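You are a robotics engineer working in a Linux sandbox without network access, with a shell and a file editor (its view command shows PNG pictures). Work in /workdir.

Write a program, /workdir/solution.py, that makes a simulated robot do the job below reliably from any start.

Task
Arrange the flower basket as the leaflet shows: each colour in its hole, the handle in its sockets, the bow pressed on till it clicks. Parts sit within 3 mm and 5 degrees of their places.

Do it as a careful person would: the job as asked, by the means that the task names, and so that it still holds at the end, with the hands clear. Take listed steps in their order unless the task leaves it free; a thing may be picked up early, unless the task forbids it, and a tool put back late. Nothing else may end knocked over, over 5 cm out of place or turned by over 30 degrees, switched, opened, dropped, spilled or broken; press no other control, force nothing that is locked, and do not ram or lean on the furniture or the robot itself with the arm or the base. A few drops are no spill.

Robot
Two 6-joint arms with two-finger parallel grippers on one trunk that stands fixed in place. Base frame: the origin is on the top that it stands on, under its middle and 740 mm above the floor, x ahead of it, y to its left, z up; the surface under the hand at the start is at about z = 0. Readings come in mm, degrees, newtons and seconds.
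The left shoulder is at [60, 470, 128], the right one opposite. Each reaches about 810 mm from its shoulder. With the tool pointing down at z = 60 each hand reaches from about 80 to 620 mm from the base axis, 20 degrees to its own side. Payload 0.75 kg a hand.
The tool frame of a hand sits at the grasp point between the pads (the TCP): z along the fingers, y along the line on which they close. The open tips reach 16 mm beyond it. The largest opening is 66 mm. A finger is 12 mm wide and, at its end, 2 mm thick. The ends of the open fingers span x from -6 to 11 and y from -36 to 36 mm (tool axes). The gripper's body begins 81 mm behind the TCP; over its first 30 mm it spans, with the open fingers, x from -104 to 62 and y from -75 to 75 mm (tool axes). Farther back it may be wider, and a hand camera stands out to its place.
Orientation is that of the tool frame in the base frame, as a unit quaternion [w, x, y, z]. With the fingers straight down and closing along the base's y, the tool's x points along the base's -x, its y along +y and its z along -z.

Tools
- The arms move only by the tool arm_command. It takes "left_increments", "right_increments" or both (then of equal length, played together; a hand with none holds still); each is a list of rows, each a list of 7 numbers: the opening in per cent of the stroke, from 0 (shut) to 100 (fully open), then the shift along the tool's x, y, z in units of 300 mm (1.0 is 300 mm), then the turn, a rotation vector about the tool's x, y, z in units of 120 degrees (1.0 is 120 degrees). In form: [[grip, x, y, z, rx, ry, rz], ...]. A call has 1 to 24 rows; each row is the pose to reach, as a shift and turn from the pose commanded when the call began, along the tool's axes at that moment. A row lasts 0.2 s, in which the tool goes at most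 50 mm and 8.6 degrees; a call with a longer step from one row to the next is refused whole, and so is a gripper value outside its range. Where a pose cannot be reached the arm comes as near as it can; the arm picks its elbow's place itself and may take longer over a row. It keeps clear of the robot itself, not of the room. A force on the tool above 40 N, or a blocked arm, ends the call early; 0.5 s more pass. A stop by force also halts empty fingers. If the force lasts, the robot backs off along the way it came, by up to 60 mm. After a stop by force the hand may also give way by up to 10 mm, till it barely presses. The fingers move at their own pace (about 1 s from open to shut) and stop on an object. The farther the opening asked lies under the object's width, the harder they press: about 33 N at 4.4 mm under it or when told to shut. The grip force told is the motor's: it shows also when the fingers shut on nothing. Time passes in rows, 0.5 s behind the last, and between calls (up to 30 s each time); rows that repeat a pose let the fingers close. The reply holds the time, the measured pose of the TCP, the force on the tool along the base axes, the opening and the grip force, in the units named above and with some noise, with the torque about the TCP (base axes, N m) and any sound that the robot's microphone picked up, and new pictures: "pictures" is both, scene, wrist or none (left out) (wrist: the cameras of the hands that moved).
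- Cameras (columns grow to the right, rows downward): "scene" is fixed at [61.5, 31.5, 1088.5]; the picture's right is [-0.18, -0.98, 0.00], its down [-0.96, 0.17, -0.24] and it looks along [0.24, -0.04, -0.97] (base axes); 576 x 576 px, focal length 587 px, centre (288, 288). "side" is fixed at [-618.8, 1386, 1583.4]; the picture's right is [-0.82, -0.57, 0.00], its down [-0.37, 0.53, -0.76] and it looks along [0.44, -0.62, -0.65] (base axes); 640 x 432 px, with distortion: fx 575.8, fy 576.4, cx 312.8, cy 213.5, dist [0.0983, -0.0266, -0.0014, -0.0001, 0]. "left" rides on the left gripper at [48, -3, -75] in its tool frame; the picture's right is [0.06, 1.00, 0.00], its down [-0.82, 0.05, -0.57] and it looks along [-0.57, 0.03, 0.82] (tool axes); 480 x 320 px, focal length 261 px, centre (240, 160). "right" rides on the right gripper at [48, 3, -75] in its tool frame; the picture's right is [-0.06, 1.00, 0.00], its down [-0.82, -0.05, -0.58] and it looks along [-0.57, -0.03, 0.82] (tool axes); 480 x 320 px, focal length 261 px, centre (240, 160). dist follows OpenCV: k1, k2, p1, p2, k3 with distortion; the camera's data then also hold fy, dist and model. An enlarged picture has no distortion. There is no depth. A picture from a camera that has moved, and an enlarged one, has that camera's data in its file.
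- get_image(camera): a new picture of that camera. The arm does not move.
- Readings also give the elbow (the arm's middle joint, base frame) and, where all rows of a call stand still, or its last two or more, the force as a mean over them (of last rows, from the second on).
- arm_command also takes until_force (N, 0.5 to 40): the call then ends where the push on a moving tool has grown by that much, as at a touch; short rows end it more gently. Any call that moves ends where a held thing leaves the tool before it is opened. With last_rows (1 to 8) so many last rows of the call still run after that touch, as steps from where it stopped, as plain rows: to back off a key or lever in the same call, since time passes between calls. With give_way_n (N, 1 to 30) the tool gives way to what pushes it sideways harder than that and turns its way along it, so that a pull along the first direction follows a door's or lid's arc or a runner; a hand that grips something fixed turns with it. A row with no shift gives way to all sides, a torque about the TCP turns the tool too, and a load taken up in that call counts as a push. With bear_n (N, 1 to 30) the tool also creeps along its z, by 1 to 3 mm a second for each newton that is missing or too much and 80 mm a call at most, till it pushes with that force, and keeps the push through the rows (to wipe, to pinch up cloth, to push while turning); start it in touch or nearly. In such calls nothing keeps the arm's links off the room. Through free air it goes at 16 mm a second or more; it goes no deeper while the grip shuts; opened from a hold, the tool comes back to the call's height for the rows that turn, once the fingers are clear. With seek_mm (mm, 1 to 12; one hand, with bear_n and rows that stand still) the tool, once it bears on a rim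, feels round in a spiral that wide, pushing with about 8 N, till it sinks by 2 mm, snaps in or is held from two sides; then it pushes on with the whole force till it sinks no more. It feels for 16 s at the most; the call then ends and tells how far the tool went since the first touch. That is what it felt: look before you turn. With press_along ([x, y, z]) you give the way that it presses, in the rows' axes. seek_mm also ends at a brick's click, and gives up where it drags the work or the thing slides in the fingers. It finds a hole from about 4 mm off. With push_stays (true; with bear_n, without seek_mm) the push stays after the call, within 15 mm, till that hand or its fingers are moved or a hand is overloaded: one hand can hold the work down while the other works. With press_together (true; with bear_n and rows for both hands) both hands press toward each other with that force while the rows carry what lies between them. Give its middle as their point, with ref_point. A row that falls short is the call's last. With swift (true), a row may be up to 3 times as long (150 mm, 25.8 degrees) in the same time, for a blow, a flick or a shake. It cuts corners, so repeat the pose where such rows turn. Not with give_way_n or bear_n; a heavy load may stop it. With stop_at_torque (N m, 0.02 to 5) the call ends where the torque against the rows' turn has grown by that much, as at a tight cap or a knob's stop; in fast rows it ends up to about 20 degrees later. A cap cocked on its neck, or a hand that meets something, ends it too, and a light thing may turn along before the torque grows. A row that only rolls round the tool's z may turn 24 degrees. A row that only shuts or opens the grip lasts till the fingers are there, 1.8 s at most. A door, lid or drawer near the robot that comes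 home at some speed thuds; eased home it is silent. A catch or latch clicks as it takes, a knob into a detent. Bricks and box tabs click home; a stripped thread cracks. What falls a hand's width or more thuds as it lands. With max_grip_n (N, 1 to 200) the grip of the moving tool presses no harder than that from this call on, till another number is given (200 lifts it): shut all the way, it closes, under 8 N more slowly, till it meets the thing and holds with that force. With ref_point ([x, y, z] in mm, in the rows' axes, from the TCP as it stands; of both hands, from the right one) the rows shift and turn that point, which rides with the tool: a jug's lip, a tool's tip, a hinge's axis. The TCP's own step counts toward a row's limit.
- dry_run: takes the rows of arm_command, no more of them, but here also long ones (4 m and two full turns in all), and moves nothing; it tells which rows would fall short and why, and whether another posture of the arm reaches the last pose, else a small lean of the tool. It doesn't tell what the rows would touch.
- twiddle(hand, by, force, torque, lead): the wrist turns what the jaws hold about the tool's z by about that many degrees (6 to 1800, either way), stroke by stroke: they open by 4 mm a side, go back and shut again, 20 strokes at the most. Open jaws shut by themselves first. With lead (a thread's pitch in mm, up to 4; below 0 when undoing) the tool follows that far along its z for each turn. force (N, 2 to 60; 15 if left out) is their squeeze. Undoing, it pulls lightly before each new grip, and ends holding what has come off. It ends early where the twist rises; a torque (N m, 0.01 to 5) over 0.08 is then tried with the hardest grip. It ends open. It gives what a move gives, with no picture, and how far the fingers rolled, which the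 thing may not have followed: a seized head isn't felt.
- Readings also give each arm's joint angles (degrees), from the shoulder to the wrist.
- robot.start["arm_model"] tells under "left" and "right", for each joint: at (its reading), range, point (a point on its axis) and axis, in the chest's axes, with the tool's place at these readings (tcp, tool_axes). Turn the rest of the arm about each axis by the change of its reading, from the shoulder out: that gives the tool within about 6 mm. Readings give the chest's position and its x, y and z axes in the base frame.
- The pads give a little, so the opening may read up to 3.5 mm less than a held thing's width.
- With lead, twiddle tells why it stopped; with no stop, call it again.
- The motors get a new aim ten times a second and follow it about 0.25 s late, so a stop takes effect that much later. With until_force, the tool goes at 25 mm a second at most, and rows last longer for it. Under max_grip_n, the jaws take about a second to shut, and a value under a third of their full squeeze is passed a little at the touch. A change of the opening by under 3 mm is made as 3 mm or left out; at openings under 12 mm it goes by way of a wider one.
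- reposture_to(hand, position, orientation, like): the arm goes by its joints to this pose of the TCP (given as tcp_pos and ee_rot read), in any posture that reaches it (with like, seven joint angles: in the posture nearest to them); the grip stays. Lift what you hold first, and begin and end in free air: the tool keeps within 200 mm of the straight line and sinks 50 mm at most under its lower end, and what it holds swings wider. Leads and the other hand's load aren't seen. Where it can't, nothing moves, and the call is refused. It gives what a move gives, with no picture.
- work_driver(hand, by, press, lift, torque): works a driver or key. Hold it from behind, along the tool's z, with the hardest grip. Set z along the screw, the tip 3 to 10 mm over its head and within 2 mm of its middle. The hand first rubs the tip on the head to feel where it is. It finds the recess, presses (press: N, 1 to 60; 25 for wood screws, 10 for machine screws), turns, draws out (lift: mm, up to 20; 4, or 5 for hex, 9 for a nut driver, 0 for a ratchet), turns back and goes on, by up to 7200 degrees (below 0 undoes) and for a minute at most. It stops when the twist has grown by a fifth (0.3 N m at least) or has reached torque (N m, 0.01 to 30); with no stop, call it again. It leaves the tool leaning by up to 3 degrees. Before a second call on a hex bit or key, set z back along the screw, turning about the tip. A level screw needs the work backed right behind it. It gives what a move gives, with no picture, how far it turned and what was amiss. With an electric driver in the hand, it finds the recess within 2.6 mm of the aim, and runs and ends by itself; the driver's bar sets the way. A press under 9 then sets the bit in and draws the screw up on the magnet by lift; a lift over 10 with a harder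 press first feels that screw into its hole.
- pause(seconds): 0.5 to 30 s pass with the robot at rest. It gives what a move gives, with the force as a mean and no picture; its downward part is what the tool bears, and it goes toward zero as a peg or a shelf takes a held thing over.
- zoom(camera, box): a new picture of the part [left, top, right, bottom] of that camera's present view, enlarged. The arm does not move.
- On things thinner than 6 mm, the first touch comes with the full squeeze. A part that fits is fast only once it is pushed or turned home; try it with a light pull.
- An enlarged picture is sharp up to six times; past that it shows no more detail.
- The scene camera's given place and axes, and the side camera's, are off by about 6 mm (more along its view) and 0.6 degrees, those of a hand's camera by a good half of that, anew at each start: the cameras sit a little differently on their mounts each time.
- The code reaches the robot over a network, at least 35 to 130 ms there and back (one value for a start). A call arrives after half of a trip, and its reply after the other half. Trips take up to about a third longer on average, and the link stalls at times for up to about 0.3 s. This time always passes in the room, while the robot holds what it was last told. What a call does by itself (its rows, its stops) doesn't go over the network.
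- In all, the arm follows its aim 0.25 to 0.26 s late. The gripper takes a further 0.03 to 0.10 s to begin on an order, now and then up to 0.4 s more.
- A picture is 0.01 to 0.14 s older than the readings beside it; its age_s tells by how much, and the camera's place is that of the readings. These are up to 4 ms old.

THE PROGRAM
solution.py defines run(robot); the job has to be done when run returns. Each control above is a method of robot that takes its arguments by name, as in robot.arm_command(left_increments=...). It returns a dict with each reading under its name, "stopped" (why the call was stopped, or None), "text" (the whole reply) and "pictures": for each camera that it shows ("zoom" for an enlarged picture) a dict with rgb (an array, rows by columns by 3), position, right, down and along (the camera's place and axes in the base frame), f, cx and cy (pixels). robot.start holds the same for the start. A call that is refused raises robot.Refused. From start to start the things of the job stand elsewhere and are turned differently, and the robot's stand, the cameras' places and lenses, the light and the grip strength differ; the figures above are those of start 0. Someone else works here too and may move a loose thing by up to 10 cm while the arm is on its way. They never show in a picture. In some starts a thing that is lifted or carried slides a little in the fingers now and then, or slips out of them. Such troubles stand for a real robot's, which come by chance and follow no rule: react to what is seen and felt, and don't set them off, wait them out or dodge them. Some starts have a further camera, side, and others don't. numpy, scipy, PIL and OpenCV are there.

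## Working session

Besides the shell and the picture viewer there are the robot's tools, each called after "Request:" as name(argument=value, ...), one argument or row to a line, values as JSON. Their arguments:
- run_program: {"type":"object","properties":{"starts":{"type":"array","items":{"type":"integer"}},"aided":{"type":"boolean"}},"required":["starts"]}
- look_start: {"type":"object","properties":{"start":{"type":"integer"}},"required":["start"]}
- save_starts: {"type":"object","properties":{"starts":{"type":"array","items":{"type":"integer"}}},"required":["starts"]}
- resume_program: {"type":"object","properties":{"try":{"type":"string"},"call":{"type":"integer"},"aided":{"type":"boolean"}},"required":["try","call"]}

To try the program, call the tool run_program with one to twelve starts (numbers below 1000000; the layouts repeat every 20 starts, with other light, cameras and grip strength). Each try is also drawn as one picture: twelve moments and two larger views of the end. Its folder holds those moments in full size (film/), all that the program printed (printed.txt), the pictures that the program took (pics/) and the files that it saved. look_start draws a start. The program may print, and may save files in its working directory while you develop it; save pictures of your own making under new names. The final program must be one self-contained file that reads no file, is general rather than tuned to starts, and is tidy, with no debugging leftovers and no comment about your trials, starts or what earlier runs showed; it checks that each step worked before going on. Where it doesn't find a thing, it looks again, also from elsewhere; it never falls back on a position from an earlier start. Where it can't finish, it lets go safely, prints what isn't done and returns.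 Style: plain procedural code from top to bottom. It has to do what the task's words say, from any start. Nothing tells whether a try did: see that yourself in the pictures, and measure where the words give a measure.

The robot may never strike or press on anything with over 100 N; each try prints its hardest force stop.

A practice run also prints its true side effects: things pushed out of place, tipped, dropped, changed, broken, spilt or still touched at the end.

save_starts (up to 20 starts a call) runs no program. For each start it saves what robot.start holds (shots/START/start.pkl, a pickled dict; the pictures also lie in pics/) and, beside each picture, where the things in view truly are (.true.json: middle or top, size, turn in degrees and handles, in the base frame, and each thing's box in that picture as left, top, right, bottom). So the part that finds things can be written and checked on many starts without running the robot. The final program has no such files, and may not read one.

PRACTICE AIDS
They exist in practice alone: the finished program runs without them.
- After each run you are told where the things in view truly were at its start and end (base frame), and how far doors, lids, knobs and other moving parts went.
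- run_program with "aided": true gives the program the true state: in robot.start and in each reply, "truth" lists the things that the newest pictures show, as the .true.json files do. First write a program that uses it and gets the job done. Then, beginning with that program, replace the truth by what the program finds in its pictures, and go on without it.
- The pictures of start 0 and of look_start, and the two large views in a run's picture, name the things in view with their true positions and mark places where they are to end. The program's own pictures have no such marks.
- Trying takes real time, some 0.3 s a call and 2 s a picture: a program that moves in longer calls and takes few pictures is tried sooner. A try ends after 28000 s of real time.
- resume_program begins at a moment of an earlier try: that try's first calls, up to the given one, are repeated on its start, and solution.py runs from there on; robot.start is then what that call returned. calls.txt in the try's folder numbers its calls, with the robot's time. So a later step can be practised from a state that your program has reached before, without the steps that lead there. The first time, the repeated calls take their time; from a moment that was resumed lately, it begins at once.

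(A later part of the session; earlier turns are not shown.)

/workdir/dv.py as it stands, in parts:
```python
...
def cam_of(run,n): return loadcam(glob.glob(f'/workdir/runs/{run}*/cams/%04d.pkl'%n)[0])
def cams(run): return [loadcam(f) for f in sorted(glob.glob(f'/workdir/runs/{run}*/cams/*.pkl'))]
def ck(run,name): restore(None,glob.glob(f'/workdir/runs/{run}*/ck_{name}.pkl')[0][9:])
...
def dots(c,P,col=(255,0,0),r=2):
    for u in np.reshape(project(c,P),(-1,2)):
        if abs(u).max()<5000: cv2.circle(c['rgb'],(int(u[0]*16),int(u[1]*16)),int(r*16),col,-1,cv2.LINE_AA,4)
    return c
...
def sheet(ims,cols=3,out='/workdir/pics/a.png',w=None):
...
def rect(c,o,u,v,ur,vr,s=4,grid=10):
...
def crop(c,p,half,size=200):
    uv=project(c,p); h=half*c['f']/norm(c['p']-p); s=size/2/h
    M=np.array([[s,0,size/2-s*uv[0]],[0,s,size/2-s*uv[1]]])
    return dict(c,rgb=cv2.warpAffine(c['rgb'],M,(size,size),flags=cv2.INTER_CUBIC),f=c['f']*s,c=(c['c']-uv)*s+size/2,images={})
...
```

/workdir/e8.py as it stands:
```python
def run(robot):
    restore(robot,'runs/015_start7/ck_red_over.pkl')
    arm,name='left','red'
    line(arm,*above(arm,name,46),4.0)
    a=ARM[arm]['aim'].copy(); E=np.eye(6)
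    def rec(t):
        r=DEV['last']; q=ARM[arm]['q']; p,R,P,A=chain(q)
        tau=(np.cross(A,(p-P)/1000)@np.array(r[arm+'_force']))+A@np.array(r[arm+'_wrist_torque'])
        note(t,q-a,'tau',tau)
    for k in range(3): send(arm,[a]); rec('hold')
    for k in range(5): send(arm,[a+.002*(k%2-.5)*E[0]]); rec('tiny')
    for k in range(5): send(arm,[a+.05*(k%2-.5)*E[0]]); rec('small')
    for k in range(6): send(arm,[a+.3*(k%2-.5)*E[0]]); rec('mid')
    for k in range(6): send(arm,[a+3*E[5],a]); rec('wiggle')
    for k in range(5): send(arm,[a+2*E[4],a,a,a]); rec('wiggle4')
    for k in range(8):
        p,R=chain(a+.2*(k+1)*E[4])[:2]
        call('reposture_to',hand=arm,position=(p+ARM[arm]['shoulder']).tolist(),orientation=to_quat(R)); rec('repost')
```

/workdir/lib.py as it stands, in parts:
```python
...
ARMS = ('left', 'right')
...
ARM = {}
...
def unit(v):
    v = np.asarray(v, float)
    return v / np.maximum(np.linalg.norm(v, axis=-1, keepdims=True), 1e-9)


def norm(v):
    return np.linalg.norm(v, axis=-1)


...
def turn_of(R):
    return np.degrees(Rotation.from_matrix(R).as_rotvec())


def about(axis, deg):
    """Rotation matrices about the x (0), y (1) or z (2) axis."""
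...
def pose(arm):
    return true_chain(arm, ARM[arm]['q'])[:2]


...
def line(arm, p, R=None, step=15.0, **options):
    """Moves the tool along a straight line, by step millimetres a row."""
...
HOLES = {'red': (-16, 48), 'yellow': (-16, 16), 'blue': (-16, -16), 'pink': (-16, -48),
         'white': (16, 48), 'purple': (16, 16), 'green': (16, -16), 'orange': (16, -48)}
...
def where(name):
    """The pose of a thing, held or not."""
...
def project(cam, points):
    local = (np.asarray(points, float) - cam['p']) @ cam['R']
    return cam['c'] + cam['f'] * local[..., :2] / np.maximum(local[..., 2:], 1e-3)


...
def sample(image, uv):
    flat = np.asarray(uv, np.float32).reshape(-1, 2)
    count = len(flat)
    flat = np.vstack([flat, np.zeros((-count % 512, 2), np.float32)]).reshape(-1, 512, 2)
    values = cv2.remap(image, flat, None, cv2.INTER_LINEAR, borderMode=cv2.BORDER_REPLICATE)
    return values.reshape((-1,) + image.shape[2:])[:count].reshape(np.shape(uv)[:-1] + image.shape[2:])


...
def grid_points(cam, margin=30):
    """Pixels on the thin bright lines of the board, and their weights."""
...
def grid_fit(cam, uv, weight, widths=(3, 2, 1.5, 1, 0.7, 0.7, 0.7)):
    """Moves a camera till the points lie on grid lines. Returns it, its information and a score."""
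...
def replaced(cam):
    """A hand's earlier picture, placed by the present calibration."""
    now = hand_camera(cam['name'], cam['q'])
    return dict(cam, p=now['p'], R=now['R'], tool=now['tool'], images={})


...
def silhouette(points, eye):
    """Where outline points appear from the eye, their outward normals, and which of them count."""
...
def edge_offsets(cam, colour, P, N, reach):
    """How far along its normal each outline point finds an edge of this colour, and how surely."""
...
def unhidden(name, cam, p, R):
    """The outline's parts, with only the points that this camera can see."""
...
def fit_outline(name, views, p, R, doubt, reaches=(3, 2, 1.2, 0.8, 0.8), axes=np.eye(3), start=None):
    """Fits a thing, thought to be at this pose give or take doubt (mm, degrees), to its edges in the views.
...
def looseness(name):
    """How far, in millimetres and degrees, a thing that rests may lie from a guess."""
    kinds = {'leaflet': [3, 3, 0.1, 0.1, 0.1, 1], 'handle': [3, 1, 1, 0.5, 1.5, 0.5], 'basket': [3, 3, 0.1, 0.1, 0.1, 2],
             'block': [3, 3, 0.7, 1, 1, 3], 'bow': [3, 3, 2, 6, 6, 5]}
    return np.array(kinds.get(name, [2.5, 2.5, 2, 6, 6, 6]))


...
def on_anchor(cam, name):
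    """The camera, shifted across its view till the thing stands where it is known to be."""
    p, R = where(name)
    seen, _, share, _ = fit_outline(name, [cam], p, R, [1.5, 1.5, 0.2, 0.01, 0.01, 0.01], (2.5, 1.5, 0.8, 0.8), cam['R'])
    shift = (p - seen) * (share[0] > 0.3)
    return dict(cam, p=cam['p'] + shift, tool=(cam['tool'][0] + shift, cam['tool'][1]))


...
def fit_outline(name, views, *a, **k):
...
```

```bash
cd /workdir && ./lg 017
```

```text
[235 299s] hold [-0.2   2.04  0.26  0.56  0.33 -0.14] tau [ 0.37  0.17 -0.96 -0.1  -0.85  0.01]
[236 300s] hold [-0.2   2.03  0.25  0.55  0.34 -0.15] tau [ 0.35  0.9  -0.37  0.02 -0.67 -0.  ]
[237 300s] hold [-0.2   2.01  0.26  0.59  0.31 -0.13] tau [ 0.5   0.68 -0.62 -0.02 -0.78  0.03]
[238 301s] tiny [-0.18  1.99  0.25  0.59  0.33 -0.14] tau [ 0.45  0.94 -0.51 -0.02 -0.8  -0.05]
[239 302s] tiny [-0.18  1.97  0.27  0.58  0.31 -0.13] tau [-0.16  0.15 -0.99 -0.28 -0.76 -0.03]
[240 303s] tiny [-0.18  1.96  0.27  0.58  0.32 -0.13] tau [-0.11  0.5  -0.57 -0.12 -0.62  0.02]
[241 303s] tiny [-0.18  1.95  0.26  0.58  0.33 -0.14] tau [ 0.51  0.17 -0.78 -0.05 -0.72  0.01]
[242 304s] tiny [-0.18  1.9   0.31  0.59  0.31 -0.14] tau [ 0.09  0.87 -0.47 -0.05 -0.7   0.02]
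[243 305s] small [-0.14  1.85  0.34  0.58  0.32 -0.13] tau [ 0.64 -0.01 -1.3  -0.17 -1.    0.02]
[244 306s] small [-0.14  1.84  0.34  0.57  0.34 -0.13] tau [ 0.54  0.41 -0.93 -0.12 -0.89 -0.02]
[245 306s] small [-0.13  1.83  0.34  0.57  0.36 -0.13] tau [ 1.19  0.73 -0.79  0.08 -1.02  0.01]
[246 307s] small [-0.12  1.83  0.33  0.57  0.35 -0.13] tau [-0.2   0.52 -0.23 -0.07 -0.37  0.02]
[247 308s] small [-0.12  1.82  0.32  0.56  0.36 -0.17] tau [ 0.07  0.71 -0.02  0.04 -0.32  0.01]
[248 309s] mid [-0.1   1.8   0.35  0.54  0.36 -0.12] tau [ 0.2   0.73 -0.08  0.02 -0.35 -0.03]
[249 310s] mid [-0.11  1.79  0.34  0.54  0.47 -0.14] tau [ 0.12  0.37  0.09  0.06 -0.11 -0.02]
[250 310s] mid [-0.1   1.78  0.41  0.58  0.3  -0.12] tau [ 1.09  0.11 -1.36 -0.07 -1.15 -0.  ]
[251 311s] mid [-0.13  1.71  0.49  0.62  0.26 -0.13] tau [ 0.19  0.12 -0.99 -0.23 -0.83 -0.05]
[252 312s] mid [-0.13  1.71  0.48  0.62  0.26 -0.14] tau [ 0.09  0.49 -0.29  0.03 -0.4   0.03]
[253 313s] mid [-0.15  1.71  0.45  0.58  0.44 -0.17] tau [-0.02  0.52  0.27  0.11 -0.03  0.  ]
[254 314s] wiggle [-0.13  1.7   0.45  0.46  0.41  0.22] tau [ 0.42  0.85 -0.23  0.07 -0.6   0.04]
[255 315s] wiggle [-0.12  1.66  0.51  0.47  0.09  0.44] tau [ 0.44  0.55 -0.84 -0.09 -0.85  0.03]
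[256 316s] wiggle [-0.11  1.66  0.56  0.49 -0.07  0.21] tau [ 0.7   0.44 -1.   -0.08 -0.99  0.01]
[257 317s] wiggle [-0.1   1.63  0.62  0.38  0.14  0.43] tau [ 0.05  0.68 -0.13  0.02 -0.33  0.04]
[258 318s] wiggle [-0.1   1.59  0.64  0.4   0.19  0.54] tau [-0.17  0.55 -0.33 -0.03 -0.43  0.06]
[259 319s] wiggle [-0.09  1.54  0.7   0.38  0.08  0.13] tau [ 0.54  0.6  -0.44  0.01 -0.59  0.01]
[260 320s] wiggle4 [-0.1   1.53  0.65  0.29 -0.   -0.05] tau [ 0.29 -0.01 -0.64 -0.13 -0.46 -0.03]
[261 322s] wiggle4 [-0.08  1.53  0.64  0.33  0.2   0.04] tau [ 0.35  0.76 -0.29  0.01 -0.55 -0.05]
[262 323s] wiggle4 [-0.09  1.53  0.64  0.26  0.41  0.33] tau [-0.1   0.76  0.54  0.19  0.12  0.04]
[263 324s] wiggle4 [-0.08  1.48  0.66  0.1   0.24  0.25] tau [ 0.34  0.   -0.81 -0.1  -0.6   0.01]
[264 326s] wiggle4 [-0.07  1.48  0.64  0.24  0.26  0.11] tau [ 0.03  0.47  0.52  0.12  0.23 -0.04]
[265 326s] repost [-0.07  1.47  0.63  0.27  0.27  0.16] tau [ 0.48 -0.13 -0.64 -0.03 -0.43  0.02]
[266 327s] repost [-0.08  1.46  0.63  0.3   0.24  0.17] tau [ 0.22  0.52 -0.38 -0.01 -0.49 -0.01]
[267 328s] repost [-0.05  1.46  0.64  0.02  0.36  0.24] tau [-0.18  0.83 -0.31 -0.05 -0.55 -0.01]
[268 329s] repost [-0.05  1.45  0.65  0.03  0.33  0.19] tau [-0.31  0.1  -0.87 -0.27 -0.66 -0.03]
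[269 330s] repost [-0.05  1.44  0.64  0.45  0.68 -0.08] tau [ 0.07 -0.03 -0.79 -0.14 -0.6   0.02]
[270 330s] repost [-0.04  1.44  0.63  0.36  0.82  0.04] tau [ 0.31  0.21 -0.85 -0.1  -0.74  0.01]
[271 331s] repost [-0.04  1.45  0.59  0.38  1.83 -0.04] tau [-1.2   0.43  1.02  0.01  0.71  0.04]
[272 332s] repost [-0.02  1.44  0.59  0.33  1.86  0.03] tau [0.45 0.87 0.68 0.27 0.07 0.01]
```

```bash
cd /workdir && cat > t17.py <<'EOF'
from dv import *
ck('015','red')
for run in ('013','015'):
  for c in cams(run):
    if c['name']!='scene' and c['id']>90 and (c['f']<262 or c['id'] in (192,237)):
        uv,w=grid_points(c,10)
        if len(uv)<100: print(c['id'],c['name'],len(uv)); continue
        fit,I,sc=grid_fit(c,uv,w); tp=c['tool'][0]; now=replaced(c)
        t=lambda k:k['p']+k['R']@(c['R'].T@(tp-c['p']))
        sd=np.sqrt(np.diag(np.linalg.inv(16*I+1e-6*np.eye(6))))[:3]
        print(c['id'],c['name'],len(uv),'%.2f'%sc,'tcp err then',t(fit)-tp,'now',t(fit)-t(now),'rot',turn_of(fit['R']@now['R'].T),'sd',sd)
print([len(ARM[a]['views']) for a in ARMS])
EOF
python3 t17.py
```

```text
95 left 2759 0.71 tcp err then [-0.23 -0.25  0.88] now [0.11 0.12 0.32] rot [ 0.04  0.1  -0.03] sd [0.14 0.13 0.12]
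100 left 960 0.68 tcp err then [-0.11 -0.2   0.24] now [ 0.02 -0.47  0.25] rot [ 0.17 -0.16  0.09] sd [0.2  0.36 0.29]
104 left 4121 0.68 tcp err then [0.08 0.11 0.37] now [-0.04 -0.01  0.36] rot [-0.04 -0.02  0.06] sd [0.12 0.07 0.06]
114 left 2391 0.70 tcp err then [-0.13  0.52  0.02] now [-0.06  0.42 -0.03] rot [-0.03  0.09  0.06] sd [0.26 0.12 0.05]
118 right 2666 0.71 tcp err then [0.06 0.06 0.33] now [0.49 0.2  0.21] rot [-0.11  0.21  0.01] sd [0.48 0.29 0.2 ]
148 left 4709 0.70 tcp err then [-0.26 -0.1  -0.45] now [ 0.18  0.12 -0.02] rot [-0.07  0.04 -0.11] sd [0.14 0.08 0.09]
152 left 3192 0.73 tcp err then [-0.56 -0.2   0.01] now [-0.3  -0.25  0.02] rot [-0.02 -0.05 -0.02] sd [0.09 0.1  0.06]
172 left 3398 0.71 tcp err then [ 0.23  0.28 -0.04] now [0.1  0.09 0.07] rot [-0.02  0.06  0.03] sd [0.1  0.1  0.08]
176 left 5926 0.72 tcp err then [-0.02 -0.07 -0.16] now [-0.03 -0.04 -0.12] rot [ 0.14 -0.04 -0.02] sd [0.09 0.06 0.04]
188 left 1154 0.60 tcp err then [ 0.42  1.27 -1.09] now [ 0.42  1.27 -1.09] rot [-0.49 -0.08  0.01] sd [0.54 0.46 0.58]
191 right 2700 0.66 tcp err then [ 0.11  0.01 -0.33] now [ 0.2  -0.07 -0.11] rot [-0.02  0.07  0.02] sd [0.26 0.2  0.15]
192 left 3493 0.68 tcp err then [ 0.28 -0.01 -0.34] now [ 0.28 -0.01 -0.34] rot [-0.04 -0.1   0.12] sd [0.15 0.09 0.14]
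237 left 1496 0.67 tcp err then [ 0.34  0.15 -0.46] now [ 0.34  0.15 -0.46] rot [-0.12 -0.07  0.07] sd [0.27 0.11 0.2 ]
248 right 778 0.60 tcp err then [ 1.11 -0.22 -0.52] now [ 1.11 -0.22 -0.52] rot [0.16 0.26 0.07] sd [0.42 0.39 0.59]
253 right 719 0.74 tcp err then [0.5  0.54 0.13] now [0.5  0.54 0.13] rot [-0.21  0.39  0.  ] sd [1.48 0.52 0.66]
[18, 13]
```

```bash
cd /workdir && cat > t18.py <<'EOF'
from dv import *
ck('015','red_over'); a,b=cam_of('015',232),cam_of('015',233)
p0,R0=where('red'); tp,T=pose('left')
b2=on_anchor(b,'block'); ims=[]
for views in ([a],[b2],[a,b2]):
    p,R,sh,cov=fit_outline('red',views,p0,R0,[3,1,3,5,8,5],(3,2,1.5,1,.8,.8,.8),T)
    print((p-tp)@T,R[:,2]@T,sh,p-61.5*R[:,2])
    for c in (a,b2):
        k=crop(c,p-28*R[:,2],42,500)
        for colour,rough,pts in unhidden('red',c,p,R):
            P,N,_=silhouette(pts,(c['p']-p)@R); P=p+P@R.T; N=N@R.T
            o,s,px=edge_offsets(c,colour,P,N,1.5)
            dots(k,P,(255,0,255),1.2); dots(k,(P+o[:,None]*N)[s>.3],(255,255,0),1.2)
        ims.append(k)
sheet(ims[:2]+ims[4:],4,w=420)
EOF
python3 t18.py
```

```text
[3.83 0.77 8.22] [-0.74  0.06 -0.67] [0.77] [ 16.87 -48.48  65.45]
[3.95 0.83 8.17] [-0.74  0.07 -0.67] [0.84] [ 16.44 -47.91  65.42]
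[3.86 0.64 8.16] [-0.74  0.06 -0.67] [0.75 0.88] [ 17.06 -48.53  65.46]
```

View /workdir/pics/a.png

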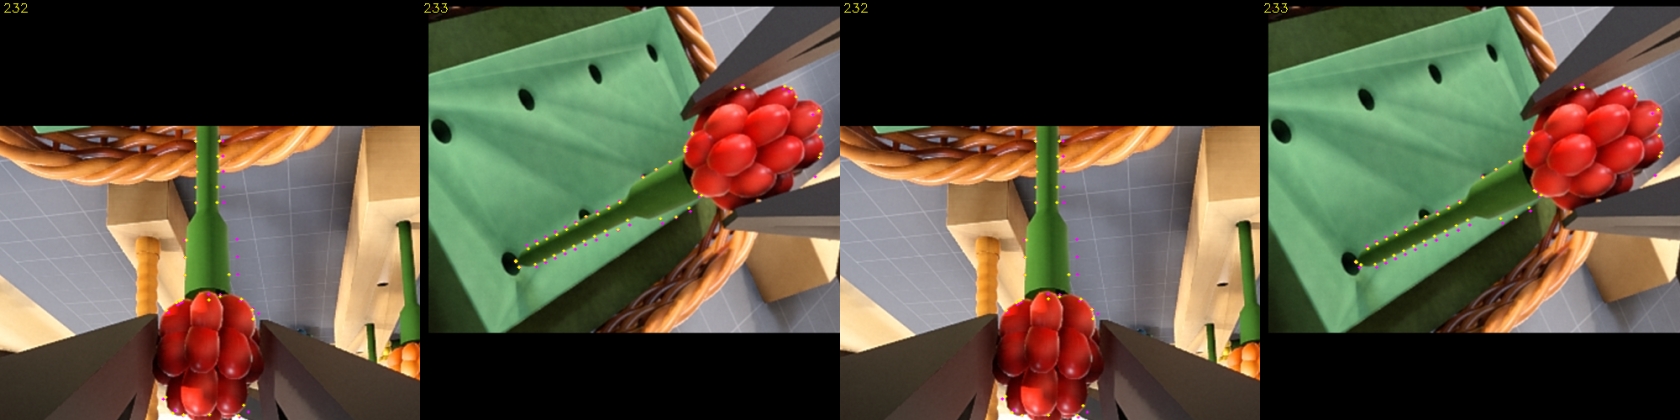

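```bash
cd /workdir && cat > t19.py <<'EOF'
from dv import *
ck('015','red_over'); ims=[]
def fits(run,n): return pickle.load(open(glob.glob(f'runs/{run}*/fits/%04d.pkl'%n)[0],'rb'))
for n in (149,153,173,177,193,249,254):
    c=cam_of('015',n); name,p,R,cp=[f for f in fits('015',n) if f[0] in HOLES][0]
    u=-R[:,2]; v=unit(np.cross(u,p-c['p'])); ims.append(rect(dict(c,p=cp),p,v,u,(-13,13),(-16,68),8,0))
    ws=[]
    for a in (15,19,23,25,27,30,40,50,56,58,60):
        s=np.arange(-8,8,.1); prof=sample(cv2.GaussianBlur(c['rgb'].astype(np.float32),(0,0),.7),project(dict(c,p=cp),p+a*u+s[:,None]*v))
        g=norm(np.gradient(prof,axis=0)); m=len(s)//2
        ws.append(s[m+5+g[m+5:].argmax()]-s[g[:m-5].argmax()])
    print(n,np.array(ws))
    for a in range(-10,70,10): cv2.line(ims[-1],(0,(a+16)*8),(40,(a+16)*8),(255,255,0))
sheet(ims,7)
# holes and block edges
for run,n in (('013',105),('015',193),('015',233),('013',92)):
    c=cam_of(run,n); name='basket' if n==92 else 'block'
    p,R=where(name) if n!=105 else (np.array([-68,260.18,41.16]),about(2,13.))
    p,R,sh,_=fit_outline(name,[c],p,R,looseness(name))
    for colour,rough,pts in unhidden(name,c,p,R):
        P,N,_=silhouette(pts,(c['p']-p)@R); o,s,px=edge_offsets(c,colour,p+P@R.T,N@R.T,1.5)
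        print(n,name,len(pts),'median offset %.2f'%np.median(o[s>.5]),'x-sides %.2f'%np.median(o[(s>.5)&(abs(N[:,0])>.6)]),'y-sides %.2f'%np.median(o[(s>.5)&(abs(N[:,1])>.6)]),p)
EOF
python3 t19.py
```

```text
149 [5.8 9.  9.1 8.7 7.2 4.9 7.5 8.1 4.8 4.8 4.2]
153 [ 9.5  9.2  9.   8.2  5.4  4.7  4.8  4.8 10.2 10.1 10. ]
173 [6.9 9.2 9.  8.8 7.7 4.5 4.7 4.9 4.9 4.9 4.7]
177 [9.5 9.3 9.  8.8 6.6 4.9 5.  5.  4.8 4.9 5.1]
193 [8.  8.6 7.  7.5 7.  6.6 8.3 4.2 3.8 3.6 3. ]
249 [9.8 9.4 8.7 7.  3.6 4.6 4.6 7.1 6.3 4.6 2.8]
254 [9.7 9.4 8.5 8.  6.1 4.8 4.7 4.8 4.7 4.7 4. ]
105 block 48 median offset 0.06 x-sides 0.07 y-sides 0.06 [-68.   260.23  40.88]
105 block 27 median offset 0.06 x-sides 0.01 y-sides 0.22 [-68.   260.23  40.88]
193 block 41 median offset 0.14 x-sides 0.10 y-sides 0.15 [ 0.22 -0.85 63.4 ]
193 block 24 median offset 0.11 x-sides 0.11 y-sides -0.67 [ 0.22 -0.85 63.4 ]
233 block 42 median offset 0.11 x-sides 0.08 y-sides 0.11 [ 0.22 -0.18 63.52]
233 block 25 median offset 0.12 x-sides 0.12 y-sides -0.65 [ 0.22 -0.18 63.52]
92 basket 28 median offset -0.46 x-sides -0.40 y-sides -0.47 [-0.23  0.28 44.74]
92 basket 21 median offset 0.08 x-sides 0.06 y-sides 0.36 [-0.23  0.28 44.74]
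```

View /workdir/pics/a.png

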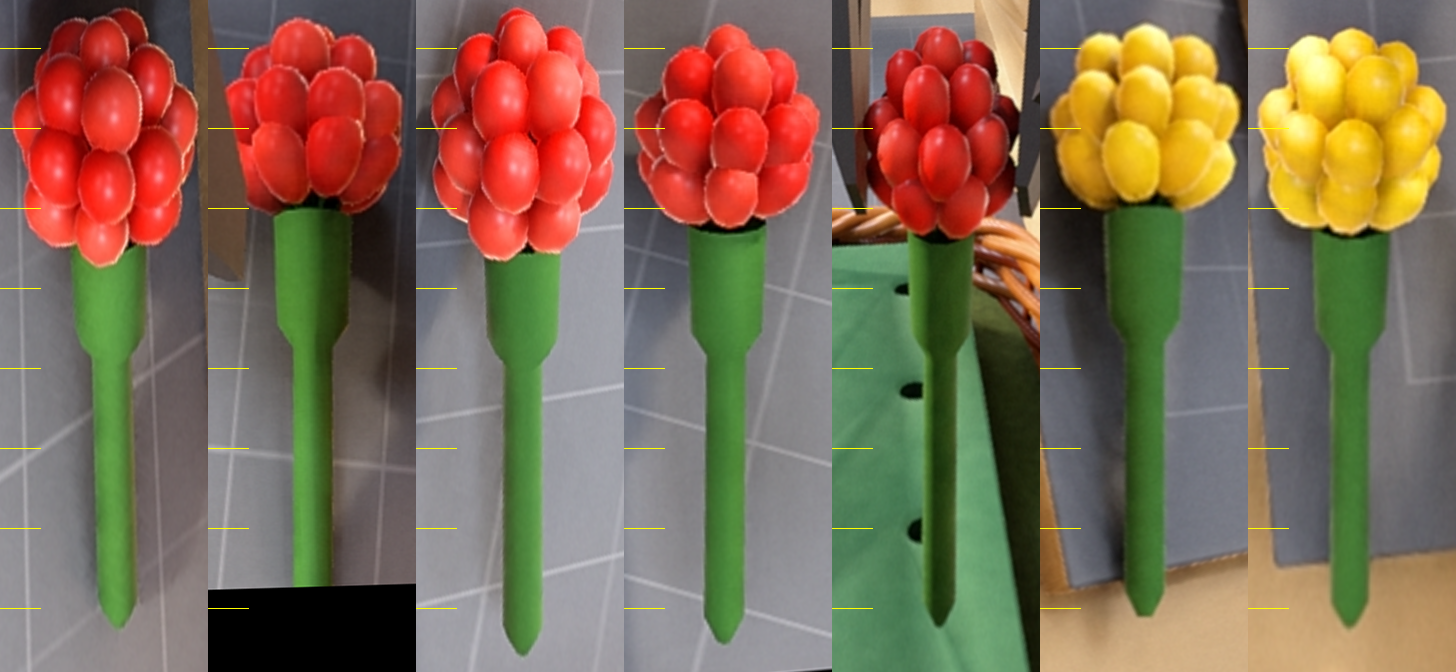

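```bash
cd /workdir && ls && wc -l src/*.py && cat src/p0_base.py src/p1_motion.py
```

```text
all.txt
bak
both.sh
build.sh
colours.pkl
dev.py
dv.py
e1.py
e2.py
e3.py
e4.py
e5.py
e6.py
e7.py
e8.py
explib.py
kin.py
lg
lib.py
mont.py
o1.txt
o2.txt
obs.pkl
pics
runs
shots
solution.py
src
start0
t1.py
t10.py
t11.py
t12.py
t13.py
t14.py
t15.py
t16.py
t17.py
t18.py
t19.py
t2.py
t3.py
t4.py
t5.py
t6.py
t7.py
t8.py
t9.py
vis.py
   47 src/dev_hooks.py
  181 src/p0_base.py
  153 src/p1_motion.py
  218 src/p2_shapes.py
  422 src/p3_camera.py
  276 src/p4_seeing.py
  234 src/p5_planning.py
  256 src/p6_skills.py
 1787 total
"""Arranges the flower basket as its leaflet shows.

All places are in the board frame: millimetres from the middle of the parts board, at table height.
The grid printed on the board calibrates the scene camera and both arms.
"""
import itertools

import cv2
import numpy as np
from scipy.sparse.csgraph import dijkstra
from scipy.spatial import ConvexHull
from scipy.spatial.transform import Rotation

ARMS = ('left', 'right')
SIDE = {'left': 1, 'right': -1}
OTHER = {'left': 'right', 'right': 'left'}
X, Y, Z = np.eye(3)
BOARD_Z = 6.0
BOARD_HALF = (150.0, 400.0)

STATE = {}
ARM = {}
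THING = {}


class Trouble(Exception):
    """A step did not work."""


# ---------------------------------------------------------------- geometry

def unit(v):
    v = np.asarray(v, float)
    return v / np.maximum(np.linalg.norm(v, axis=-1, keepdims=True), 1e-9)


def norm(v):
    return np.linalg.norm(v, axis=-1)


def turn(v):
    """Rotation matrix of a rotation vector in degrees."""
    return Rotation.from_rotvec(np.radians(v)).as_matrix()


def turn_of(R):
    return np.degrees(Rotation.from_matrix(R).as_rotvec())


def about(axis, deg):
    """Rotation matrices about the x (0), y (1) or z (2) axis."""
    c, s = np.cos(np.radians(deg)), np.sin(np.radians(deg))
    R = np.zeros(np.shape(deg) + (3, 3))
    i, j = (axis + 1) % 3, (axis + 2) % 3
    R[..., axis, axis] = 1
    R[..., i, i] = R[..., j, j] = c
    R[..., j, i], R[..., i, j] = s, -s
    return R


def angle(a, b):
    return np.degrees(np.arccos(np.clip((unit(a) * unit(b)).sum(-1), -1, 1)))


def swing(a, b):
    """The shortest rotation that takes direction a to direction b."""
    return turn(unit(np.cross(a, b)) * angle(a, b))


def tool_axes(z, y):
    """Tool orientation with the fingers along z, closing as nearly along y as can be."""
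    z = unit(z)
    x = unit(np.cross(y, z))
    return np.stack([x, np.cross(z, x), z], -1)


def pointing(heading, lean):
    """Tool pointing down, with its hand camera looking along heading, leant that way by lean."""
    return about(2, heading) @ about(1, 180.0 - np.asarray(lean))


def from_quat(q):
    return Rotation.from_quat([q[1], q[2], q[3], q[0]]).as_matrix()


def to_quat(R):
    return np.roll(Rotation.from_matrix(R).as_quat(), 1).tolist()


# ---------------------------------------------------------------- arm kinematics

UPPER, FORE, HAND = 305.85, 300.0, 199.75
BEND = 11.227
Q_LOW = np.array([-150.0, -85, 27, -150, 14, -168])
Q_HIGH = np.array([150.0, 62, 165, 150, 119, 168])
# Errors of an arm: joint zeros, camera place and turn, base place and turn, sag under weight.
ERROR_SIZE = np.array([1, 1, 1, 3, 3, 3, 3.5, 3.5, 3.5, .4, .4, .4, 20, 20, 3, .3, .3, 1.5, .08, .15, .4])


def chain(q):
    """Tool pose, joint points and joint axes, from the shoulder, for joint angles q."""
    q = np.asarray(q, float)
    A = about(2, q[..., 0])
    elbow = (A @ about(1, q[..., 1] + BEND))[..., 2] * UPPER
    B = A @ about(1, q[..., 1] + q[..., 2] - 90)
    wrist = elbow + B[..., 0] * FORE
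    C = B @ about(0, q[..., 3])
    R = C @ about(1, q[..., 4]) @ about(0, q[..., 5]) @ about(1, 90.0)
    points = np.stack([0 * elbow, 0 * elbow, elbow, wrist, wrist, wrist], -2)
    axes = np.stack([A[..., 2], A[..., 1], A[..., 1], B[..., 0], C[..., 1], R[..., 2]], -2)
    return wrist + R[..., 2] * HAND, R, points, axes


def solve_chain(p, R):
    w = p - R[..., 2] * HAND
    d = norm(w)
    at_shoulder = np.arccos(np.clip((UPPER ** 2 + d ** 2 - FORE ** 2) / (2 * UPPER * d), -1, 1))
    at_elbow = np.arccos(np.clip((UPPER ** 2 + FORE ** 2 - d ** 2) / (2 * UPPER * FORE), -1, 1))
    q0 = np.degrees(np.arctan2(w[..., 1], w[..., 0]))
    q1 = np.degrees(np.arctan2(norm(w[..., :2]), w[..., 2]) - at_shoulder) - BEND
    q2 = 180 - np.degrees(at_elbow) + BEND
    M = np.swapaxes(about(2, q0) @ about(1, q1 + q2 - 90), -1, -2) @ R @ about(1, -90.0)
    wrist = [np.arctan2(M[..., 1, 0], -M[..., 2, 0]), np.arccos(np.clip(M[..., 0, 0], -1, 1)),
             np.arctan2(M[..., 0, 1], M[..., 0, 2])]
    return np.stack([q0, q1, q2, *np.degrees(wrist)], -1)


def within_limits(q):
    return np.all((q > Q_LOW) & (q < Q_HIGH), -1)


def weight_torque(q):
    _, R, P, A = chain(q)
    masses = [(P[..., 2, :] / 2, 0.8, 2), ((P[..., 2, :] + P[..., 3, :]) / 2, 0.7, 3),
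              (P[..., 3, :] + 90 * R[..., 2] - 10 * R[..., 0], 0.7, 6)]
    torque = np.zeros(np.shape(q))
    for centre, mass, joints in masses:
        torque[..., :joints] += (np.cross(centre[..., None, :] - P, -mass * Z) * A).sum(-1)[..., :joints]
    return torque / 100


def joint_error(arm, q):
    e = ARM[arm]['error']
    return e[:6] + weight_torque(q) * [0, e[18], e[19], e[20], e[20], 0]


def true_chain(arm, q):
    """As chain, in the board frame and with the arm's calibrated errors."""
    e = ARM[arm]['error']
    p, R, P, A = chain(q + joint_error(arm, q))
    B = turn(e[15:18]) @ ARM[arm]['base'][1]
    base = ARM[arm]['base'][0] + e[12:15]
    return p @ B.T + base, B @ R, P @ B.T + base, A @ B.T


def joints_for(arm, p, R):
    """The joint readings at which the tool truly has this pose."""
    e = ARM[arm]['error']
    B = turn(e[15:18]) @ ARM[arm]['base'][1]
    q = solve_chain((p - ARM[arm]['base'][0] - e[12:15]) @ B, B.T @ R)
    return q - joint_error(arm, q - e[:6])


def pose(arm):
    return true_chain(arm, ARM[arm]['q'])[:2]


def read_joints(arm, reply):
    """Joint angles that agree best with all the readings."""
    s = SIDE[arm]
    told = np.array(reply[arm + '_joint angles'])[[0, 1, 3, 4, 5, 6]] * [-s, 1, 1, -s, 1, -s]
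    p, R, P, A = chain(told)
    shoulder = ARM[arm]['shoulder']
    to_tool = np.radians(np.cross(A, p - P)).T
    to_elbow = np.radians(np.cross(A, P[2] - P)).T * [1, 1, 0, 0, 0, 0]
    M = np.vstack([to_tool / 0.1, A.T / 0.06, to_elbow / 0.15, np.eye(6) / 0.05])
    b = np.r_[(reply[arm + '_tcp_pos'] - shoulder - p) / 0.1, turn_of(from_quat(reply[arm + '_ee_rot']) @ R.T) / 0.06,
              (reply[arm + '_elbow'] - shoulder - P[2]) / 0.15, np.zeros(6)]
    return told + np.linalg.lstsq(M, b, rcond=None)[0]


# ---------------------------------------------------------------- moving

STROKE = 66.0
SAG = np.array([0, 0.165, 0.2, 0.6, 0.2, 0])
FRICTION = np.array([0.3, 0.42, 0.5, 0.22, 0.15, 0.3])
FRICTION_BY_LOAD = np.array([0, 0.05, 0, 0, 0, 0])


def call(name, **arguments):
    reply = getattr(STATE['robot'], name)(**arguments)
    take_readings(reply)
    return reply


def take_readings(reply):
    for arm in ARMS:
        if reply.get(arm + '_tcp_pos') is not None:
            ARM[arm].update(q=read_joints(arm, reply), width=reply[arm + '_grip_width'],
                            force=np.array(reply[arm + '_force']))


def start_arms(robot):
    STATE['robot'] = robot
    start = robot.start
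    for arm in ARMS:
        shoulder = np.array(start['arm_model'][arm]['point'][1]) + [0, 0, round(start['chest position'][2])]
        R = from_quat(start[arm + '_ee_rot'])
        cam = camera(start['pictures'][arm])
        ARM[arm] = {'shoulder': shoulder, 'base': (shoulder, np.eye(3)), 'error': np.zeros(len(ERROR_SIZE)),
                    'mount': (R.T @ (cam['p'] - start[arm + '_tcp_pos']), R.T @ cam['R']), 'lens': (cam['f'], cam['c']),
                    'views': [], 'slack': np.zeros((2, 6)), 'opening': STROKE, 'load': None, 'aim': None, 'sound': ''}
    take_readings(start)


def lead(arm, q, way):
    """How far the soft joints' command must lie beyond q for them to arrive there, moving that way."""
    torque = weight_torque(q)
    slack = ARM[arm]['slack']
    learnt = slack[0] * (1 - way) / 2 + slack[1] * (1 + way) / 2
    return -SAG * torque + way * (FRICTION + FRICTION_BY_LOAD * abs(torque)) + learnt


def reset_aim(arm, q=None):
    """Gives the arm an absolute command, so that its commanded pose is known."""
    q = ARM[arm]['q'] if q is None else q
    aim = q + lead(arm, q, 0)
    p, R = chain(aim)[:2]
    call('reposture_to', hand=arm, position=(p + ARM[arm]['shoulder']).tolist(), orientation=to_quat(R))
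    ARM[arm].update(aim=aim, aim_lost=False)


def send(arm, aims, **options):
    """Plays commanded joint angles as rows. Returns the last reply."""
    state = ARM[arm]
    for first in range(0, len(aims), 24):
        part = np.array(aims[first:first + 24])
        p0, R0 = chain(state['aim'])[:2]
        p, R = chain(part)[:2]
        grip = np.full((len(part), 1), 100 * state['opening'] / STROKE)
        rows = np.hstack([grip, (p - p0) @ R0 / 300, turn_of(R0.T @ R) / 120])
        reply = call('arm_command', **{arm + '_increments': rows.tolist()}, **options)
        state['aim'] = part[-1]
        state['sound'] += sounds_in(reply)
        if reply['stopped']:
            state['aim'] = state['q'] + lead(arm, state['q'], 0)
            state['aim_lost'] = True
            break
    return reply


def sounds_in(reply):
    return ' '.join(line for line in reply['text'].lower().splitlines() if 'sound' in line or 'heard' in line)


def follow(arm, path, learn=True, **options):
    """Follows joint readings, one a row, making up for sag and friction. True if nothing stopped it."""
    state = ARM[arm]
    path = np.vstack([state['q'], path])
    index = np.arange(1, len(path))
    span = path[np.minimum(index + 1, len(path) - 1)] - path[np.maximum(index - 2, 0)]
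    way = np.tanh(span / 0.04)
    aims = [state['aim']]
    for aim in path[1:] + lead(arm, path[1:], way):
        (p0, p1), (R0, R1) = chain([aims[-1], aim])[:2]
        steps = int(max(norm(p1 - p0) / 46, norm(turn_of(R0.T @ R1)) / 8.2)) + 1
        aims += list(np.linspace(aims[-1], aim, steps + 1)[1:])
    reply = send(arm, aims[1:], **options)
    if learn and not reply['stopped']:
        miss = np.clip(path[-1] - state['q'], -0.4, 0.4) * 0.35 * (abs(way[-1]) > 0.7)
        state['slack'] = np.clip(state['slack'] + miss * [way[-1] < 0, way[-1] > 0], -0.6, 0.6)
    return not reply['stopped']


def eased(count):
    """Fractions of a way in count full steps, with shorter ones at its end."""
    steps = np.ones(int(np.ceil(count)) or 1)
    if count > 1.5:
        steps = np.r_[0.6, steps[1:], 0.45, 0.2]
    return np.cumsum(steps) / steps.sum()


def line(arm, p, R=None, step=15.0, **options):
    """Moves the tool along a straight line, by step millimetres a row."""
    p0, R0 = pose(arm)
    spin = turn_of(R0.T @ R) if R is not None else np.zeros(3)
    t = eased(max(norm(p - p0) / step, norm(spin) / 5))[:, None]
    path = joints_for(arm, p0 + t * (p - p0), R0 @ turn(t * spin))
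    if np.any(path < Q_LOW - 6) or np.any(path > Q_HIGH + 6):
        raise Trouble('a straight move lies out of reach')
    return follow(arm, path, **options)


def settle(arm, p, R, within=1.0, point=np.zeros(3), weights=np.ones(3), tries=6):
    """Nudges the tool till a point that rides with it is that near its place. Returns the miss."""
    for attempt in range(tries + 1):
        p1, R1 = pose(arm)
        miss = p + R @ point - p1 - R1 @ point
        spin = turn_of(R @ R1.T)
        if attempt == tries or (norm(miss * weights) < within and norm(spin) < 1.2):
            return norm(miss * weights)
        _, _, P, A = true_chain(arm, ARM[arm]['q'])
        M = np.vstack([np.radians(np.cross(A, p1 + R1 @ point - P)).T * weights[:, None], A.T * 0.7])
        b = np.r_[miss * weights, spin * 0.7]
        best = (np.inf, None)
        for count in range(1, 7):
            for used in map(list, itertools.combinations(range(6), count)):
                step = np.zeros(6)
                step[used] = np.linalg.solve(M[:, used].T @ M[:, used] + 0.3 * np.eye(count), M[:, used].T @ b)
                cost = norm(M @ step - b) ** 2 + 0.3 * step @ step + 0.15 * count
                best = min(best, (cost, step), key=lambda c: c[0])
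        if not follow(arm, [ARM[arm]['q'] + best[1]]):
            return np.inf


def set_opening(arm, width, rows=1, **options):
    ARM[arm]['opening'] = float(np.clip(width, 0, STROKE))
    return send(arm, [ARM[arm]['aim']] * rows, **options)


def sweep(arm, waypoints, gaps_at=None):
    """Moves by the joints through the waypoints, slowly where the gaps to other things are small."""
    corners = np.vstack([ARM[arm]['q'], waypoints])
    dense = np.vstack([np.linspace(a, b, 50) for a, b in zip(corners, corners[1:])])
    p, R = chain(dense)[:2]
    cost = np.maximum(norm(np.diff(p, axis=0)) / 36, norm(turn_of(np.swapaxes(R[:-1], 1, 2) @ R[1:])) / 7)
    cost = np.maximum(cost, abs(np.diff(dense, axis=0)).max(1) / 9)
    if gaps_at:
        cost /= np.clip(gaps_at(dense[1:]) / 28, 0.15, 1)
    cost = np.r_[0, np.cumsum(cost + 1e-9)]
    t = eased(cost[-1]) * cost[-1]
    return follow(arm, np.column_stack([np.interp(t, cost, column) for column in dense.T]))
```

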